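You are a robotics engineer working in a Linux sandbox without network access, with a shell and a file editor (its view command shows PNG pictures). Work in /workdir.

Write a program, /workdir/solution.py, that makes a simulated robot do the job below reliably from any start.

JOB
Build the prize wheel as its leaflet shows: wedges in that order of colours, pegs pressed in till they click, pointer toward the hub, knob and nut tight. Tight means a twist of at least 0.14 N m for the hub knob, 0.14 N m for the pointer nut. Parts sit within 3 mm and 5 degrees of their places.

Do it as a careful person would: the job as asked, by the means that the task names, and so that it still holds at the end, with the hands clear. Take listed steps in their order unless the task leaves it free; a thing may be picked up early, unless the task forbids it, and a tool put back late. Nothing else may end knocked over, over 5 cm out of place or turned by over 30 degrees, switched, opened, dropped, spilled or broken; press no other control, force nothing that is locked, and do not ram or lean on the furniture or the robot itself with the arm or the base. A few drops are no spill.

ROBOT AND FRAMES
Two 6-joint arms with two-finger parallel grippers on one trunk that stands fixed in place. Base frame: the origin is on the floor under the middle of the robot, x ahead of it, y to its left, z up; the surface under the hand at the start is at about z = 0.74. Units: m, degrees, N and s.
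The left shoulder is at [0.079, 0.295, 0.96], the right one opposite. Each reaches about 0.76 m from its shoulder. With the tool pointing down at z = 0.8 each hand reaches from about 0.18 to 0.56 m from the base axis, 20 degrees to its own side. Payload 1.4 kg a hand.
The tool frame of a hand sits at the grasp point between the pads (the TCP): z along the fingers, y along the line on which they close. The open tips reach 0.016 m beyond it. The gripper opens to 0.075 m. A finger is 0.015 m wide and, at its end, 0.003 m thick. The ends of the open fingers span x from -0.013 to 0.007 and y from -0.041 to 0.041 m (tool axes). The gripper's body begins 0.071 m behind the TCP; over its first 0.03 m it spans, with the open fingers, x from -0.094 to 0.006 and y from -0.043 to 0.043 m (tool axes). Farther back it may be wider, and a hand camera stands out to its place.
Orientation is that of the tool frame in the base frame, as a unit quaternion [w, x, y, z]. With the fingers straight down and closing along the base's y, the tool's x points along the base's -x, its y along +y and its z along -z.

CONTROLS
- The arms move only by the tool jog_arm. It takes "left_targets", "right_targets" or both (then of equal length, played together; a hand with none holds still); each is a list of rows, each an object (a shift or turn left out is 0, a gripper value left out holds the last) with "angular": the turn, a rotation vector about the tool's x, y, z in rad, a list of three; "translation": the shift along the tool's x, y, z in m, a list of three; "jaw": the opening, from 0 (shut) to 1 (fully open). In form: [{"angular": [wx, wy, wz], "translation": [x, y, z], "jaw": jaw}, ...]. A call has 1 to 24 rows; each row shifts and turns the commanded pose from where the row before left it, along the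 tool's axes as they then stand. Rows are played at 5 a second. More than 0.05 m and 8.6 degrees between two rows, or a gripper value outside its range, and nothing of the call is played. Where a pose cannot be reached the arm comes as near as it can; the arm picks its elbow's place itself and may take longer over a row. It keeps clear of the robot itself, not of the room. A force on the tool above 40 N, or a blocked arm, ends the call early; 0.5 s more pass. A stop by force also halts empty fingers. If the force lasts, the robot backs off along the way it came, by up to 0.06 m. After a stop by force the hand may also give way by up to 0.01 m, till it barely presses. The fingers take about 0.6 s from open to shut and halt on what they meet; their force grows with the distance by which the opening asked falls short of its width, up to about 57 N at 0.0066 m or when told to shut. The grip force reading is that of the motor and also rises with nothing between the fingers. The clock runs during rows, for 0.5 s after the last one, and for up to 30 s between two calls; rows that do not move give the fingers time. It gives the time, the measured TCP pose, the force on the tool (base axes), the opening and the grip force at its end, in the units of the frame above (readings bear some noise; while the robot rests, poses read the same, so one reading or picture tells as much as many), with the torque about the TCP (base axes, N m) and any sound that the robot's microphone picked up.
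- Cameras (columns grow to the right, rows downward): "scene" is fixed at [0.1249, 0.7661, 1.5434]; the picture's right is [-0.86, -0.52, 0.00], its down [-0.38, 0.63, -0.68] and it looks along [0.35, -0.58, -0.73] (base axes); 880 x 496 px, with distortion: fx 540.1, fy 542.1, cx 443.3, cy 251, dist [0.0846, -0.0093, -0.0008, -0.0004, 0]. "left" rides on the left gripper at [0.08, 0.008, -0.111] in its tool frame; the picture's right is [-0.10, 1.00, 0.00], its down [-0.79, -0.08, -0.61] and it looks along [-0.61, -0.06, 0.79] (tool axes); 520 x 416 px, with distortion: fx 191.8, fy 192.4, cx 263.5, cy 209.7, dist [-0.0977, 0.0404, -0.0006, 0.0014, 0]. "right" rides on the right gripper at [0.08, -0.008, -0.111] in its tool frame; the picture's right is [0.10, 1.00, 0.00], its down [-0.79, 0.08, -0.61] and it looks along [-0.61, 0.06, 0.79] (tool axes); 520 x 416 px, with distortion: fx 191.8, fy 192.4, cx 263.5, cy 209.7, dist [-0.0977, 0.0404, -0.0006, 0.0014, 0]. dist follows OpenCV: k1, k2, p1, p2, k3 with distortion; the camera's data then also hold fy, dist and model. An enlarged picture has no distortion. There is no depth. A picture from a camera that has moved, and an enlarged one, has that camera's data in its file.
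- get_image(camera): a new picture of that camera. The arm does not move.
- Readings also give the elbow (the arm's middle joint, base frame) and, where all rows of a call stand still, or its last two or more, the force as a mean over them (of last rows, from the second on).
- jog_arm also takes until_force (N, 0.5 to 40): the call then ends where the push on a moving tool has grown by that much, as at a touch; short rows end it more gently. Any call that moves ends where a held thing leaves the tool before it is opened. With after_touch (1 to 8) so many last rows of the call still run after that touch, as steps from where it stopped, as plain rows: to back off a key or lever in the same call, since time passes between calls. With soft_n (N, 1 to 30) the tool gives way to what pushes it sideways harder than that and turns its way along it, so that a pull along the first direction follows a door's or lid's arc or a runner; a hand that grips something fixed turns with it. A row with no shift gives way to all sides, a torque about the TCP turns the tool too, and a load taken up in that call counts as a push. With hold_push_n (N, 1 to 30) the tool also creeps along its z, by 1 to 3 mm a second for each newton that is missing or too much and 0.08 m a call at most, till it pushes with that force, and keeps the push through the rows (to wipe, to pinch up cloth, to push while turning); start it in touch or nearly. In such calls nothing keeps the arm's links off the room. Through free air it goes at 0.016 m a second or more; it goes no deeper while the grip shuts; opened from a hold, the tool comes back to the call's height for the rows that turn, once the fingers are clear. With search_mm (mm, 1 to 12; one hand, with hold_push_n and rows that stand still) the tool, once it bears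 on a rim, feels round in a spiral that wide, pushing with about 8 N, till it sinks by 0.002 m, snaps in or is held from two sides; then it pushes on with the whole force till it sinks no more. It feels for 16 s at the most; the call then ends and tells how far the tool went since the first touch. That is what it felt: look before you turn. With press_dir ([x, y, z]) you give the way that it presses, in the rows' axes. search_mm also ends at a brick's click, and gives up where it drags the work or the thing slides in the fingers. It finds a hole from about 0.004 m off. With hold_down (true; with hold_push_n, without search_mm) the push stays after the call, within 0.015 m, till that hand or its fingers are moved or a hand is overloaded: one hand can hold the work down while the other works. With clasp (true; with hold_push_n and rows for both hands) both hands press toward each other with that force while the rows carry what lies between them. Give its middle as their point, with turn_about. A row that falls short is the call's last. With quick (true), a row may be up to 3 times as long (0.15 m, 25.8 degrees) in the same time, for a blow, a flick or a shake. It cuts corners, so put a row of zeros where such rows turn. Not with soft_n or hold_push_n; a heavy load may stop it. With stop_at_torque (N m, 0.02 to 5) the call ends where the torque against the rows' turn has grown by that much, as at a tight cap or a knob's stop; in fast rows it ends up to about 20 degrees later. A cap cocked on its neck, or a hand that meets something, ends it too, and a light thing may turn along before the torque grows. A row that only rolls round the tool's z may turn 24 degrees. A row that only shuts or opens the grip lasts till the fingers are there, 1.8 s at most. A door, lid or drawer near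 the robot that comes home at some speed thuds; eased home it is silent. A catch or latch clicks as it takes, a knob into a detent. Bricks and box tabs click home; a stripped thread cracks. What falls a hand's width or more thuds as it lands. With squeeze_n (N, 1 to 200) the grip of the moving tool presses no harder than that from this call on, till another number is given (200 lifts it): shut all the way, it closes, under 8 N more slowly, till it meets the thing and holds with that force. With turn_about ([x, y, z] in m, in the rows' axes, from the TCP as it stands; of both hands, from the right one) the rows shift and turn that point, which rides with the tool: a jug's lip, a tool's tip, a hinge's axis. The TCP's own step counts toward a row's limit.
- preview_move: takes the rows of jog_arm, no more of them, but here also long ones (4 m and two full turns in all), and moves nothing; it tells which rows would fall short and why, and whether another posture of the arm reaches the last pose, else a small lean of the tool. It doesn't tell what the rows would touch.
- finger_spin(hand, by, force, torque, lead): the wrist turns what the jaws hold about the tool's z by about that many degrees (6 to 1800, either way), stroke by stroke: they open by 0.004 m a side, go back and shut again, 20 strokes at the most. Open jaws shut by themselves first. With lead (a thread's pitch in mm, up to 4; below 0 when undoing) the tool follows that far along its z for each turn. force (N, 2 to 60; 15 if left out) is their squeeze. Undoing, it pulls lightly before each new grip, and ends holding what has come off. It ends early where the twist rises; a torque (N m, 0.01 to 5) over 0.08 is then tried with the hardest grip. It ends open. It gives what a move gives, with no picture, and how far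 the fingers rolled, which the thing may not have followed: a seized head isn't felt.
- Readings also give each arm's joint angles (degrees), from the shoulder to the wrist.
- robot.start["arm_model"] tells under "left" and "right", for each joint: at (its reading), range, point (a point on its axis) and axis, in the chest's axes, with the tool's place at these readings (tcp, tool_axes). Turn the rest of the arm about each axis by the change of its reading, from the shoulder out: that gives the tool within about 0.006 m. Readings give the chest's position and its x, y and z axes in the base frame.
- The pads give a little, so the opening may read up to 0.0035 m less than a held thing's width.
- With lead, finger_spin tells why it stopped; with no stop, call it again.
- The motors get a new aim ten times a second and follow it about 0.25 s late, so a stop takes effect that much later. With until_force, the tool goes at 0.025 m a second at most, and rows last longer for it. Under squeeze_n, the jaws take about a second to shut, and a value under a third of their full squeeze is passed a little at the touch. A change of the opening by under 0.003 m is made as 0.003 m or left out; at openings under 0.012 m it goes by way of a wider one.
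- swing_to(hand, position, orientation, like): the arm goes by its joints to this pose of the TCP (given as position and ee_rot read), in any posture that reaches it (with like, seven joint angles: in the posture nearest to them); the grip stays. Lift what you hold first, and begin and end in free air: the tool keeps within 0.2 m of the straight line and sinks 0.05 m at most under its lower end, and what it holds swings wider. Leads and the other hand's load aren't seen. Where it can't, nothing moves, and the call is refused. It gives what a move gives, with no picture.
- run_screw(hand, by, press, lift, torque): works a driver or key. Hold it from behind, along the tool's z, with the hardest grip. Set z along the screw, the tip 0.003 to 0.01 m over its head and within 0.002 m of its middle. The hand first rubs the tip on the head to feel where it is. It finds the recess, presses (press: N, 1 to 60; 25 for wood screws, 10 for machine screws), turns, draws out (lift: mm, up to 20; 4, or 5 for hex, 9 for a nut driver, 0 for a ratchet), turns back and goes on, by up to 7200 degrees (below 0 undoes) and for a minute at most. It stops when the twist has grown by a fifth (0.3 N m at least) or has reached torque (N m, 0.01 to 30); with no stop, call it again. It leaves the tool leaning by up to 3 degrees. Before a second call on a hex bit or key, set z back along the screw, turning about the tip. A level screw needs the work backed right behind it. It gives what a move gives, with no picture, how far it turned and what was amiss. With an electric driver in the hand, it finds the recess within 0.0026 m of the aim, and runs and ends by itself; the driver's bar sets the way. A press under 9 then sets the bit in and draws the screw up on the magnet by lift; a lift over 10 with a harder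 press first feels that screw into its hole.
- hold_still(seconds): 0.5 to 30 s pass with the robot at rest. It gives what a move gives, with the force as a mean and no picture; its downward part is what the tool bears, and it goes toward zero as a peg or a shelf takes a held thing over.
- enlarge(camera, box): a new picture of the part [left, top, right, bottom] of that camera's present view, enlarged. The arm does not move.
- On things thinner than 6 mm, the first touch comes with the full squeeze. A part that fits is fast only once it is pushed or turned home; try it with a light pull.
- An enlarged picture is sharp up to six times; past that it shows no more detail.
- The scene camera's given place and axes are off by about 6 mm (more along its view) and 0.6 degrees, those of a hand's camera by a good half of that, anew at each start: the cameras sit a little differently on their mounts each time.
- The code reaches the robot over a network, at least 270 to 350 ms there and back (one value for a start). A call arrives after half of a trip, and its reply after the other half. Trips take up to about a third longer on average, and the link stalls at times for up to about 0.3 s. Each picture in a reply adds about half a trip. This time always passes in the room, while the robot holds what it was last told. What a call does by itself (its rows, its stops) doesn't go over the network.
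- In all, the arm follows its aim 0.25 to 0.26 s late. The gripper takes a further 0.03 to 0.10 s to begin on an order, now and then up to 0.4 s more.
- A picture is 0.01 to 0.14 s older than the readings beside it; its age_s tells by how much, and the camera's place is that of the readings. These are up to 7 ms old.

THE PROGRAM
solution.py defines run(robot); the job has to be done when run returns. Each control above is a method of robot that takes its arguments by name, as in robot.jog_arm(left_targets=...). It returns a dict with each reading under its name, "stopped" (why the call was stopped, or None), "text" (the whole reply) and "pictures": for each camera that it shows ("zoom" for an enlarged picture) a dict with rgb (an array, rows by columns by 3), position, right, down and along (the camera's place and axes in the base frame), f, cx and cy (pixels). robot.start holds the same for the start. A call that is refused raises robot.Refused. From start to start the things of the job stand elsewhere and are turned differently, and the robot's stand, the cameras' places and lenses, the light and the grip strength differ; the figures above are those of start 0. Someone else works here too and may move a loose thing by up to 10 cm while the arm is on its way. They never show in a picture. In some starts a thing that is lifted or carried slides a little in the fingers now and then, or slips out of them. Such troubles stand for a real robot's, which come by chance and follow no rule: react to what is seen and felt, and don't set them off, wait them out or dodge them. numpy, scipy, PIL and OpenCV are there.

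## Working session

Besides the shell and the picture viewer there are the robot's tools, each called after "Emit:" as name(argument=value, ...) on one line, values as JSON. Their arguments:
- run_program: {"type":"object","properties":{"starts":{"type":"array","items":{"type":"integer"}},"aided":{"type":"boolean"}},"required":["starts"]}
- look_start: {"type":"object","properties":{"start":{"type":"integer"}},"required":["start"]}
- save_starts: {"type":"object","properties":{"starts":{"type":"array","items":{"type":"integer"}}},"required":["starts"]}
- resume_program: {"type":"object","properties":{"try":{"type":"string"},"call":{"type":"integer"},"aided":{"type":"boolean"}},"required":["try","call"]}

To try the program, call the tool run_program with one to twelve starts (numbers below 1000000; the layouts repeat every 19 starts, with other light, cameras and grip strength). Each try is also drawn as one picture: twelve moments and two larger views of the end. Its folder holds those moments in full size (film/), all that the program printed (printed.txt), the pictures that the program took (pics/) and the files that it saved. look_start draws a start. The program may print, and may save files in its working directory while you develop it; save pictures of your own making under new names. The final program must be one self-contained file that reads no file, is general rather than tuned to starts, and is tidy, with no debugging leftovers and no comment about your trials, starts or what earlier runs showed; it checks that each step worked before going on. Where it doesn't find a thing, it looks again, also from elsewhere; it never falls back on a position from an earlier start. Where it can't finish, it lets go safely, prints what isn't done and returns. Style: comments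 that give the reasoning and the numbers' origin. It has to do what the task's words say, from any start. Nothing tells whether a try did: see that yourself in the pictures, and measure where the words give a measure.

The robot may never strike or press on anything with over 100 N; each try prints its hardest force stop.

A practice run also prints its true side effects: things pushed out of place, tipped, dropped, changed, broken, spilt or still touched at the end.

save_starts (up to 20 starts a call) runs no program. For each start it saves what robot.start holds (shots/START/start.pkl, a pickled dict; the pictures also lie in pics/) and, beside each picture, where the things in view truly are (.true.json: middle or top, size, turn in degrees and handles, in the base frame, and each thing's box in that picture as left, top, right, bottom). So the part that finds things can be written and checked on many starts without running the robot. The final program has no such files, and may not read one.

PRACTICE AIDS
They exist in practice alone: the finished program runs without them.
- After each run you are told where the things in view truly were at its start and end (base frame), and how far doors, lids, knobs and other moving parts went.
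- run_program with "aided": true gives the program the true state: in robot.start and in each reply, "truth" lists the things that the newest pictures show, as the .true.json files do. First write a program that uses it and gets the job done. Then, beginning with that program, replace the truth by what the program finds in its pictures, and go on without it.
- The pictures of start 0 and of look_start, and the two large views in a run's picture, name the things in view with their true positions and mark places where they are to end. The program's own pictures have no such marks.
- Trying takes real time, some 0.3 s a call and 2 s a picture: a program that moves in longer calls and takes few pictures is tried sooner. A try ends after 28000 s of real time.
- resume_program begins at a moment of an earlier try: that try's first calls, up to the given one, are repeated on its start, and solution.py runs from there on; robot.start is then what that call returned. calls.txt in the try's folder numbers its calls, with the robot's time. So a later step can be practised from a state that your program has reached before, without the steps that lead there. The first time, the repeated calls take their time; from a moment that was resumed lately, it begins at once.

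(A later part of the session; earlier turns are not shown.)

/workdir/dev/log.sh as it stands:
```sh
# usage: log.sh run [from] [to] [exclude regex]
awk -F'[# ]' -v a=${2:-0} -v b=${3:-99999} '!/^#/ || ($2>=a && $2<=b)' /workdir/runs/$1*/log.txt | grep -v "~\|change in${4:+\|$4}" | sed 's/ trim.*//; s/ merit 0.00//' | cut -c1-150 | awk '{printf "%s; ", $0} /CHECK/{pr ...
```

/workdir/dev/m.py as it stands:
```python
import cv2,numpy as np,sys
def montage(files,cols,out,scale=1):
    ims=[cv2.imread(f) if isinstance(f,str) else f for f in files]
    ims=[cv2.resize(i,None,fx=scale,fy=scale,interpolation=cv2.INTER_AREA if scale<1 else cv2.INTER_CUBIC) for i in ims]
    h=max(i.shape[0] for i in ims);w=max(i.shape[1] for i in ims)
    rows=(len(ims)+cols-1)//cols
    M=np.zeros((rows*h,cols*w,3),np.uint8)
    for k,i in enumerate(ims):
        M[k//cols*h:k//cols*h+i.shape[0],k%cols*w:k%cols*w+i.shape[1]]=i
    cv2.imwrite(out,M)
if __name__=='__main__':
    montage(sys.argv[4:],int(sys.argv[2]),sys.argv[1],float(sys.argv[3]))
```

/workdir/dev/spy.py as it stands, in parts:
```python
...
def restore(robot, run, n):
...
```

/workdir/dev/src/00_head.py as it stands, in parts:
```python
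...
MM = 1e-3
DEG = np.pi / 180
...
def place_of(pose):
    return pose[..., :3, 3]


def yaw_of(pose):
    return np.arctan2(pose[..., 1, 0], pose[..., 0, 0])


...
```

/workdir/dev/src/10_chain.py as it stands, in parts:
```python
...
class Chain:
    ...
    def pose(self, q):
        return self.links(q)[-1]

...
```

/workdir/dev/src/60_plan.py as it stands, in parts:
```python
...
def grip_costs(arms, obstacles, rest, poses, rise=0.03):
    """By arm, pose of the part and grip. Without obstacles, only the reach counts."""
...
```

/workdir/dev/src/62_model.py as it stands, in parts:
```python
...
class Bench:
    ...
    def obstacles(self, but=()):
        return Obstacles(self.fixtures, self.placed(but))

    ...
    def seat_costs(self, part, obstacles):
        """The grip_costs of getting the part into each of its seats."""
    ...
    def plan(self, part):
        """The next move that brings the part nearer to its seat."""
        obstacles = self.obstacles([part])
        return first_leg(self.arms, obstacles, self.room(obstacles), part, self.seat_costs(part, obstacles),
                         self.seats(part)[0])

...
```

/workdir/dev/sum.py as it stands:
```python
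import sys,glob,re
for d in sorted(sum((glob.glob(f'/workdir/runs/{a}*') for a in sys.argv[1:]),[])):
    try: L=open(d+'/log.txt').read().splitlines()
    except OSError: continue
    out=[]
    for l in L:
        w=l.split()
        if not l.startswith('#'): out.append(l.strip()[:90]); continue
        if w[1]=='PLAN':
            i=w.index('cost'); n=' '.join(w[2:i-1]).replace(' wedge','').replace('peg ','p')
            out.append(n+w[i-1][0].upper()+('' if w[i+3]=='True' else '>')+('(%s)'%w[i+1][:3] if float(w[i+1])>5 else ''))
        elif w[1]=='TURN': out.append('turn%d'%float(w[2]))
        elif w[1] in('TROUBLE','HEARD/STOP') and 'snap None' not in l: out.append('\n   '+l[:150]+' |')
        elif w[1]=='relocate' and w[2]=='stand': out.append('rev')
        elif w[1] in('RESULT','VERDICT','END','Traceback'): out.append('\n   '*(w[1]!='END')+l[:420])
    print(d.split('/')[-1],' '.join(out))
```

Emit:
run_program(starts=[20,24], aided=true)

```text
start 20: the program ran to its end; ended at 1496 s after 616 calls; force stops 0; side effects: none; picture: runs/042_start20/film.png
truly, at the start (base frame, m): wheel stand middle [0.54, -0.081, 0.79], turned -90.0 degrees; thrust bearing middle [0.303, 0.042, 0.746], turned 5.0 degrees; wheel disc middle [0.596, 0.203, 0.756], turned 154.0 degrees; prize wedge middle [0.563, -0.271, 0.746], turned 106.0 degrees; prize wedge middle [0.349, -0.373, 0.746], turned 12.0 degrees; prize wedge middle [0.439, -0.36, 0.746], turned 18.0 degrees; prize wedge middle [0.34, -0.266, 0.746], turned -167.0 degrees; prize wedge middle [0.536, -0.399, 0.746], turned -113.0 degrees; prize wedge middle [0.429, -0.255, 0.746], turned -175.0 degrees; hub collar middle [0.355, -0.189, 0.745], turned 147.0 degrees; pointer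 post middle [0.388, -0.066, 0.77], turned 37.0 degrees; pointer middle [0.429, 0.139, 0.745], turned -164.0 degrees; wheel peg middle [0.327, -0.04, 0.747], turned 144.0 degrees; wheel peg middle [0.557, 0.063, 0.747], turned 164.0 degrees; wheel peg middle [0.414, 0.249, 0.747], turned 85.0 degrees; wheel peg middle [0.4, -0.167, 0.747], turned 159.0 degrees
truly, at the end (base frame, m): wheel stand middle [0.419, -0.104, 0.79], turned -87.0 degrees; wheel disc middle [0.417, -0.078, 0.789], turned 120.0 degrees; prize wedge middle [0.445, -0.03, 0.791], turned 60.0 degrees; prize wedge middle [0.39, -0.031, 0.791], turned 120.0 degrees; prize wedge middle [0.362, -0.078, 0.791], turned 180.0 degrees; prize wedge middle [0.39, -0.125, 0.791], turned -120.0 degrees; prize wedge middle [0.445, -0.125, 0.791], turned -60.0 degrees; prize wedge middle [0.472, -0.078, 0.791], turned 0.0 degrees; hub collar middle [0.355, -0.189, 0.745], turned 147.0 degrees; pointer post middle [0.424, 0.075, 0.77], turned 35.0 degrees; pointer middle [0.429, 0.139, 0.745], turned -164.0 degrees; wheel peg middle [0.327, -0.04, 0.747], turned 144.0 degrees; wheel peg middle [0.449, -0.024, 0.795], turned 57.0 degrees; wheel peg middle [0.387, -0.131, 0.795], turned 132.0 degrees; wheel peg middle [0.355, -0.078, 0.795], turned -143.0 degrees; wheel peg middle [0.361, 0.344, 0.747], turned 13.0 degrees
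Mishap: the peg 1 did not click.
Mishap: no hand can move the peg 2 as it has to.
Mishap: no hand can move the peg 2 as it has to.
Mishap: no hand can move the peg 2 as it has to.
Mishap: no hand can move the peg 2 as it has to.
Mishap: no hand can move the peg 2 as it has to.
Mishap: no hand can move the peg 2 as it has to.
Not done: peg 2, peg 5, collar, knob, post, pointer, nut

start 24: the program ran to its end; ended at 3218 s after 1381 calls; force stops 0; side effects: none; picture: runs/042_start24/film.png
truly, at the start (base frame, m): wheel stand middle [0.64, -0.081, 0.79], turned -90.0 degrees; thrust bearing middle [0.531, 0.0, 0.746], turned -94.0 degrees; wheel disc middle [0.658, 0.14, 0.756], turned 106.0 degrees; prize wedge middle [0.682, -0.263, 0.746], turned -69.0 degrees; prize wedge middle [0.47, -0.378, 0.746], turned 171.0 degrees; prize wedge middle [0.604, -0.372, 0.746], turned -173.0 degrees; prize wedge middle [0.411, -0.273, 0.746], turned 34.0 degrees; prize wedge middle [0.689, -0.364, 0.746], turned 86.0 degrees; prize wedge middle [0.582, -0.244, 0.746], turned 178.0 degrees; hub collar middle [0.513, -0.131, 0.745], turned 37.0 degrees; pointer post middle [0.561, 0.327, 0.77], turned -81.0 degrees; pointer middle [0.496, 0.291, 0.745], turned 76.0 degrees; wheel peg middle [0.44, 0.328, 0.747], turned 126.0 degrees; wheel peg middle [0.48, -0.012, 0.747], turned 172.0 degrees; wheel peg middle [0.516, 0.095, 0.747], turned 40.0 degrees; wheel peg middle [0.539, -0.057, 0.747], turned -180.0 degrees
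truly, at the end (base frame, m): wheel stand middle [0.459, -0.123, 0.79], turned -89.0 degrees; thrust bearing middle [0.459, -0.097, 0.767], turned -125.0 degrees; wheel disc middle [0.459, -0.097, 0.789], turned 31.0 degrees; prize wedge middle [0.46, -0.152, 0.791], turned -89.0 degrees; prize wedge middle [0.506, -0.124, 0.791], turned -29.0 degrees; prize wedge middle [0.506, -0.069, 0.791], turned 31.0 degrees; prize wedge middle [0.458, -0.043, 0.791], turned 91.0 degrees; prize wedge middle [0.411, -0.071, 0.791], turned 151.0 degrees; prize wedge middle [0.412, -0.125, 0.791], turned -149.0 degrees; hub collar middle [0.459, -0.097, 0.81], turned 128.0 degrees; pointer post middle [0.461, -0.199, 0.791], turned -100.0 degrees; pointer middle [0.46, -0.179, 0.826], turned -90.0 degrees; wheel peg middle [0.458, -0.035, 0.795], turned 88.0 degrees; wheel peg middle [0.406, -0.129, 0.795], turned 88.0 degrees; wheel peg middle [0.46, -0.159, 0.795], turned 103.0 degrees; wheel peg middle [0.405, -0.067, 0.795], turned 180.0 degrees
Mishap: the peg 4 did not click.
The prize wheel is built.
```

```bash
cd /workdir; python dev/sum.py 042
```

```text
042_start20 postL> nutR> p6L>(5.4) p1R>(6.3) bearingL discL greenR yellowR redR rev blueR purpleR orangeR rev redL rev p6L p4L rev p1R 
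   #494 TROUBLE the peg 1 did not click | rev p3L>(5.2) p3L p2L>(7.6) p2L(inf) 
   #596 TROUBLE no hand can move the peg 2 as it has to | p2L(inf) 
   #599 TROUBLE no hand can move the peg 2 as it has to | p2L(inf) 
   #602 TROUBLE no hand can move the peg 2 as it has to | p2L(inf) 
   #605 TROUBLE no hand can move the peg 2 as it has to | p2L(inf) 
   #608 TROUBLE no hand can move the peg 2 as it has to | p2L(inf) 
   #611 TROUBLE no hand can move the peg 2 as it has to | 
   #616 RESULT ['peg 2', 'peg 5', 'collar', 'knob', 'post', 'pointer', 'nut'] 
   #616 VERDICT stand 26/50/0; bearing 1/27/0; disc 0/49/0; wedge 56/51/0y27 54/51/0y27 55/51/0y27 54/51/0y27 55/51/0y27 55/51/0y27; collar 127/5/0; post 153/30/0; pointer 217/5/0y-77; peg 98/7/91 63/55/0 61/55/1 62/55/1 #616 END real 855.52
042_start24 collarR> knobR> bearingL>(5.9) p4R>(8.8) p2R>(11.) bearingL discL orangeR yellowR redR greenR blueR>(5.2) blueR purpleR>(6.6) purpleR rev redR rev p1L p2L p4R>(5.4) p4R 
   #554 TROUBLE the peg 4 did not click | rev p6L>(5.7) p6L p3L>(8.2) p3L p5L>(10.) p5L(5.3) rev turn-38 collarR knobR postL> postR pointerL>(9.0) pointerR nutR rev 
   #1381 RESULT [] 
   #1381 VERDICT stand 26/50/0; bearing 0/27/0; disc 0/49/0; wedge 55/51/0y0 54/51/0y0 55/51/0y0 54/51/0y0 55/51/0y0 55/51/0y0; collar 0/70/0; post 102/51/0; pointer 82/86/0y-1; peg 62/55/0 62/55/0 62/55/0 62/55/0 #1381 END real 2315.30
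```

```bash
cd /workdir; for r in 042_start20 042_start24; do L=runs/$r/log.txt; echo $r settles $(grep -c " settle" $L) glides $(grep -c "glide" $L) travels $(grep -c " travel" $L) lowers $(grep -c " lower" $L) strokes $(grep -c " stroke [0-9]" $L) pics $(ls runs/$r/pics/*.png | wc -l); grep "turn costs" $L | cut -c1-80 | tr '\n' ';'; echo; grep "inspect" $L | awk '{for(i=1;i<=NF;i++) if($i=="off" && ($(i+1)>1.6 || $(i-1)*$(i-2)<0.3)) print}'; done; bash dev/log.sh 042_start20 455 500 | cut -c1-2500
```

```text
042_start20 settles 145 glides 156 travels 73 lowers 31 strokes 0 pics 130
#192 turn costs [0.7];#212 turn costs [0.7];#232 turn costs [0.8];#261 turn costs [0.8];#281 turn costs [0.9];#302 turn costs [1.0];#331 turn costs [0.8];#368 turn costs [1.5];#408 turn costs [1.5];#457 turn costs [1.5];#525 turn costs [1.6];#539 turn costs [1.6];#578 turn costs [1.6];#596 turn costs [1.6];#599 turn costs [1.6];#602 turn costs [1.6];#605 turn costs [1.6];#608 turn costs [1.6];#611 turn costs [1.6];
#261 inspect red wedge 0.88 0.93 off 2.43 [-0.2 0.3 0.1] [0.9 2.1 0.0]
#331 inspect red wedge 0.87 0.92 off 2.53 [-0.2 0.2 0.1] [0.9 2.2 0.6]
#331 inspect blue wedge 0.72 0.93 off 1.68 [-0.2 0.6 -0.6] [0.1 -0.7 1.3]
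#368 inspect blue wedge 0.71 0.93 off 1.90 [-0.3 0.6 -0.6] [0.0 -0.9 1.4]
#457 inspect orange wedge 0.70 0.92 off 1.95 [-1.1 0.8 0.6] [-0.2 0.1 1.5]
#457 inspect peg 4 0.97 0.72 off 2.05 [0.4 -0.0 -0.1] [-0.3 -0.4 2.0]
#457 inspect peg 6 0.96 0.78 off 2.10 [-0.3 0.1 -0.3] [-0.3 -0.6 2.0]
#506 inspect blue wedge 0.78 0.89 off 1.62 [0.5 0.2 0.5] [-0.6 -0.3 0.9]
#506 inspect peg 1 0.77 0.86 off 10.04 [0.2 -6.7 -2.3] [-0.2 -0.6 10.0]
#506 inspect peg 6 0.90 0.74 off 1.71 [-0.2 0.1 0.6] [-0.2 -0.6 1.6]
042_start24 settles 280 glides 249 travels 111 lowers 54 strokes 91 pics 188
#206 turn costs [0.7];#227 turn costs [1.1];#254 turn costs [0.8];#275 turn costs [0.9];#297 turn costs [0.8];#311 turn costs [0.8];#331 turn costs [1.4];#346 turn costs [1.4];#375 turn costs [0.8];#409 turn costs [1.4];#450 turn costs [1.4];#493 turn costs [1.4];#511 turn costs [1.4];#584 turn costs [1.5];#604 turn costs [1.5];#646 turn costs [1.5];#664 turn costs [1.5];#703 turn costs [2.2];#720 turn costs [2.2];
#375 inspect red wedge 0.86 0.94 off 2.89 [0.3 0.0 0.6] [2.2 -1.1 0.7]
#409 inspect yellow wedge 0.89 0.91 off 1.63 [0.0 0.2 -0.2] [-1.2 -0.1 1.0]
#566 inspect peg 4 0.83 0.78 off 8.78 [-3.1 3.9 0.5] [0.2 0.0 8.8]
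#1379 inspect peg 6 0.64 0.61 off 2.09 [0.3 -0.1 0.0] [0.0 -0.9 1.9]
#457 relocate disc 0.62 [-0.1 0.1 -0.1] [0.2 -1.2 -0.1]; relocate stand 0.62 [-0.0 0.0 0.0] [-0.2 -0.1 -0.0]; inspect red wedge 0.85 0.86 off 0.90 [-0.2 0.1 0.2] [-0.1 -0.5 0.6]; inspect yellow wedge 0.87 0.92 off 0.88 [0.0 -0.1 0.1] [0.3 -0.6 0.5]; inspect blue wedge 0.70 0.93 off 1.47 [-0.1 0.6 -0.5] [0.1 -0.3 1.3]; inspect orange wedge 0.70 0.92 off 1.95 [-1.1 0.8 0.6] [-0.2 0.1 1.5]; inspect green wedge 0.89 0.93 off 0.43 [-0.1 -0.1 0.0] [-0.0 0.4 0.1]; inspect purple wedge 0.89 0.92 off 0.66 [0.3 0.1 0.0] [-0.3 0.1 0.4]; inspect peg 4 0.97 0.72 off 2.05 [0.4 -0.0 -0.1] [-0.3 -0.4 2.0]; inspect peg 6 0.96 0.78 off 2.10 [-0.3 0.1 -0.3] [-0.3 -0.6 2.0]; CHECKPOINT; 
#457 turn costs [1.5]; PLAN peg 1 right cost 4.54 final True tilt 19.87; spot peg 1 q 0.84 merit 0.84 [-0.1 -0.3 -0.0] [-0.3 0.7 0.7]; settle [-0.6 0.2 0.7]; reach peg 1 [1.2 -0.1 1.2]; gap 12.60 of 14.00; held peg 1 q 0.86 [-0.4 -0.3 0.1] [-0.4 -0.0 0.1]; sight disc q 0.61 [0.1 0.1 0.1] [-0.7 -0.3 -2.4]; settle [-0.1 0.0 0.5]; T wedge(359,-80,51 y-178 t0) peg(352,-81,64 y0 t2); probe sunk 10.87 [-5.6 -2.2] [-2.5 -0.9 2.3]; T peg(354,-81,63 y0 t10); spot peg 1 q 0.79 merit 0.34 [2.0 7.7 -0.6] [-3.7 0.3 -0.9]; CHECKPOINT; 
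#475 HOVER peg 1 right 0.04; sight disc q 0.56 [-0.0 -0.1 0.0] [1.6 1.0 2.2]; spot peg 1 q 0.86 merit 0.78 [-1.4 -0.6 0.0] [-0.9 -2.2 1.7]; settle [0.1 -0.1 -1.0]; reach peg 1 [0.4 -0.2 1.6]; gap 12.20 of 14.00; T disc(417,-78,49 y121 t2) wedge(389,-31,51 y121 t2) wedge(359,-80,49 y-179 t2) wedge(445,-125,52 y-59 t2) wedge(472,-77,53 y1 t2); push 6 [-1.6 -2.4 9.2] 11.70; T peg(354,-80,61 y0 t10); push 14 [-1.8 -2.0 8.0] 20.10; push 21 [-1.9 -1.4 6.8] 26.90; push 26 [-4.7 -2.7 1.8] 29.30; T peg(355,-79,61 y0 t13); push 30 [-3.7 -1.9 0.6] 30.80; T peg(355,-78,61 y0 t15); push 33 [-3.2 -0.8 -0.2] 33.10; T wedge(360,-79,50 y180 t0); T disc(418,-78,49 y120 t0) wedge(390,-31,51 y120 t0) wedge(362,-78,51 y-180 t0) wedge(445,-125,51 y-60 t0) wedge(472,-78,51 y0 t0) peg(354,-78,63; sight disc q 0.65 [-0.1 -0.1 -1.0] [0.1 -0.2 0.3]; spot peg 1 q 0.78 merit 0.69 [-1.2 -6.2 2.3] [-0.1 -0.8 8.0]; TROUBLE the peg 1 did not click; CHECKPOINT; 
```

```bash
cd /workdir; grep -n "PLAN red" runs/042_start2*/log.txt; bash dev/log.sh 042_start24 525 560 | cut -c1-2500
```

```text
runs/042_start20/log.txt:306:#232 PLAN red wedge right cost 0.94 final True tilt 8.15
runs/042_start20/log.txt:458:#331 PLAN red wedge left cost 1.52 final True tilt 7.85
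runs/042_start24/log.txt:353:#254 PLAN red wedge right cost 2.00 final True tilt 37.11
runs/042_start24/log.txt:549:#375 PLAN red wedge right cost 0.81 final True tilt 8.10
#525 settle [-0.9 -0.8 -1.2]; settle [-1.3 -0.8 -0.4]; settle [1.3 0.5 1.4]; settle [1.3 1.1 0.3]; settle [-0.8 0.9 -1.0]; settle [-0.8 0.2 -0.9]; T wedge(405,-109,51 y-166 t0) peg(398,-110,68 y0 t2); probe sunk 8.19 [-2.9 -1.2] [0.2 0.0 1.8]; T peg(400,-110,63 y0 t10); spot peg 4 q 0.78 merit 0.49 [-0.3 7.0 0.2] [-1.9 0.0 -4.1]; CHECKPOINT; 
#534 HOVER peg 4 right 0.03; sight disc q 0.61 [0.1 -0.2 0.1] [1.0 0.8 1.4]; spot peg 4 q 0.91 merit 0.80 [-0.2 0.4 -0.0] [-0.9 -1.1 1.7]; settle [-1.9 -1.3 1.6]; settle [0.9 0.8 -0.6]; reach peg 4 [0.5 0.5 -0.3]; gap 12.50 of 14.00; T disc(460,-96,49 y73 t2) wedge(497,-136,52 y-47 t2) wedge(513,-84,53 y13 t2) wedge(476,-44,52 y73 t2) wedge(423,-56,50 y133 t2) wedge(405,-109,5; push 6 [0.8 -0.2 7.0] 11.30; push 14 [0.6 0.2 6.1] 18.70; push 21 [-1.8 0.1 4.0] 25.20; push 26 [-2.9 -0.1 0.8] 29.10; T peg(400,-108,61 y0 t11); push 30 [-3.0 -0.1 -0.6] 30.90; push 33 [-2.7 0.2 -1.3] 34.60; T disc(461,-96,49 y72 t0) wedge(497,-136,51 y-48 t0) wedge(514,-84,51 y12 t0) wedge(477,-44,51 y72 t0) wedge(423,-55,51 y132 t0) wedge(408,-107,5; T peg(402,-108,62 y0 t7); sight disc q 0.70 [-0.0 0.1 -1.4] [0.2 -0.3 0.0]; spot peg 4 q 0.85 merit 0.76 [-2.5 2.7 -0.4] [-0.3 -0.2 10.1]; TROUBLE the peg 4 did not click; CHECKPOINT; 
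```

```bash
cd /workdir; cat dev/lib.py | head -20; cat > dev/t6.py <<'EOF'
exec(open('dev/lib.py').read())
class R: start=None; Refused=Exception
def note(*a,level=1): print(*map(fmt,a))
job=restore(R,'042_start20',596);B=job.bench
p=B.parts['peg 2'];print(place_of(p.pose)/MM,yaw_of(p.footing)/DEG, p.pose[2,:3])
for n in B.parts.values(): print(n.name,(place_of(n.pose)/MM).round(),n.fitted,end='; ')
O=B.obstacles([p]);t=time.time()
print(grip_costs(B.arms,O,p.rest,p.pose[None])[:,0].round(1));print(grip_costs(B.arms,None,p.rest,p.pose[None])[:,0].round(1))
f=B.seat_costs(p,O);print(f.min(1).round(1),time.time()-t)
print(B.plan(p).cost,time.time()-t);p=B.parts['peg 5'];print(grip_costs(B.arms,B.obstacles([p]),p.rest,p.pose[None])[:,0].round(1),B.plan(p).cost)
cv2.imwrite('dev/a.png',cv2.resize((np.dstack([np.sqrt(B.obstacles().heights/.06).clip(0,1)*255]*2+[(B.inside>0)*120]).astype(np.uint8)[::-1,::-1]),None,fx=1.5,fy=1.5))
EOF
python dev/t6.py; bash dev/log.sh 042_start20 578 596 | cut -c1-1500
```

```text
import glob,pickle,sys,json,time
for _f in sorted(glob.glob('/workdir/dev/src/*.py')): exec(compile(open(_f).read(),_f,'exec'))
sys.path.insert(0,'/workdir/dev')
from m import montage
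np.set_printoptions(suppress=True,precision=3,linewidth=200)
class Fake:
    def __init__(s,start): s.start=start
def mkpic(arm,raw,play,gap=0.075):
    p=Picture(raw,None);p.arm,p.play,p.gap=arm,play,gap
    p.motors=arm.chain.joints(camera_pose(raw)@inverse(arm.chain.mount));p.locate();return p
exec(open('/workdir/dev/spy.py').read())
def sheet(ims,cols,f='dev/a.png',size=(520,417)):
    ims=[cv2.resize(np.ascontiguousarray(i),size,interpolation=cv2.INTER_AREA)[:,:,::-1] for i in ims]
    while len(ims)%cols: ims.append(ims[0]*0)
    cv2.imwrite(f,np.vstack([np.hstack(ims[i:i+cols]) for i in range(0,len(ims),cols)]))
def rectify(p,o,u,v,x0,x1,y0,y1,k=10,grid=5):
    X,Y=np.meshgrid(np.arange(x0*k,x1*k)/k,np.arange(y1*k,y0*k,-1)/k)
    px=p.project(np.array(o)+(X[...,None]*np.array(u)+Y[...,None]*np.array(v))*MM).astype(np.float32)
    im=cv2.remap(p.rgb,px[...,0],px[...,1],cv2.INTER_CUBIC);ov=im.copy()
    for x in range(int(np.ceil(x0/grid))*grid,x1,grid):
[356.489 326.339   5.261] 99.97788962534304 [-1.     0.001 -0.006]
stand [409. -75.   0.] True; bearing [409. -75.  21.] True; disc [409. -75.  33.] True; red wedge [440. -22.  45.] True; yellow wedge [378. -22.  45.] True; blue wedge [347. -75.  45.] True; orange wedge [ 378. -129.   45.] True; green wedge [ 440. -129.   45.] True; purple wedge [471. -75.  45.] True; peg 1 [347. -75.  36.] True; peg 2 [356. 326.   5.] False; peg 3 [ 378. -129.   36.] True; peg 4 [440. -22.  36.] True; peg 5 [329. -26.   9.] False; peg 6 [378. -22.  36.] True; collar [ 345. -188.    0.] False; knob [ 314. -120.    0.] False; post [416.  73.  -0.] False; pointer [400. 134.   0.] False; nut [ 499. -327.    0.] False; [[inf inf inf inf inf inf inf inf inf inf inf inf inf inf inf inf inf inf inf inf]
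 [inf inf inf inf inf inf inf inf inf inf inf inf inf inf inf inf inf inf inf inf]]
[[0.6 0.4 0.3 0.3 0.4 0.5 0.7 1.  1.4 2.2 0.6 0.4 0.3 0.3 0.4 0.5 0.7 1.1 2.  3.3]
 [inf inf inf inf inf inf inf inf inf inf inf inf inf inf inf inf inf inf inf inf]]
[[2.  2.6 inf inf inf inf inf inf inf inf inf inf inf inf inf inf inf inf 4.2 1.9]
 [2.1 3.3 inf inf inf inf inf inf inf inf inf inf inf inf inf inf inf 4.1 3.8 1.6]] 0.06990718841552734
inf 0.16209077835083008
[[inf inf inf inf inf inf inf inf inf inf inf inf inf inf inf inf inf inf inf inf]
 [inf inf inf inf inf inf inf inf inf inf inf inf inf inf inf inf inf inf inf inf]] inf
#578 spot peg 3 q 0.88 merit 0.73 [0.5 0.5 -0.0] [-0.1 -0.9 1.4]; CHECKPOINT; 
#578 turn costs [1.6]; PLAN peg 2 left cost 7.64 final False tilt 0.16; spot peg 2 q 0.94 merit 0.93 [0.1 -0.1 -0.3] [0.6 -0.7 0.3]; settle [1.5 0.6 -0.4]; settle [0.3 -0.5 0.6]; reach peg 2 [-1.5 -0.8 0.0]; gap 12.80 of 14.00; held peg 2 q 0.96 [0.4 0.1 0.7] [0.5 -0.7 0.3]; lower 21.10 -> 4.63 push 0.00 [-1.5 -0.5] 1.50; lower 4.63 -> -1.70 push 0.00 [0.3 -0.4] 3.00; CHECKPOINT; 
#596 turn costs [1.6]; PLAN peg 2 left cost inf final True tilt 28.32; TROUBLE no hand can move the peg 2 as it has to; 
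```

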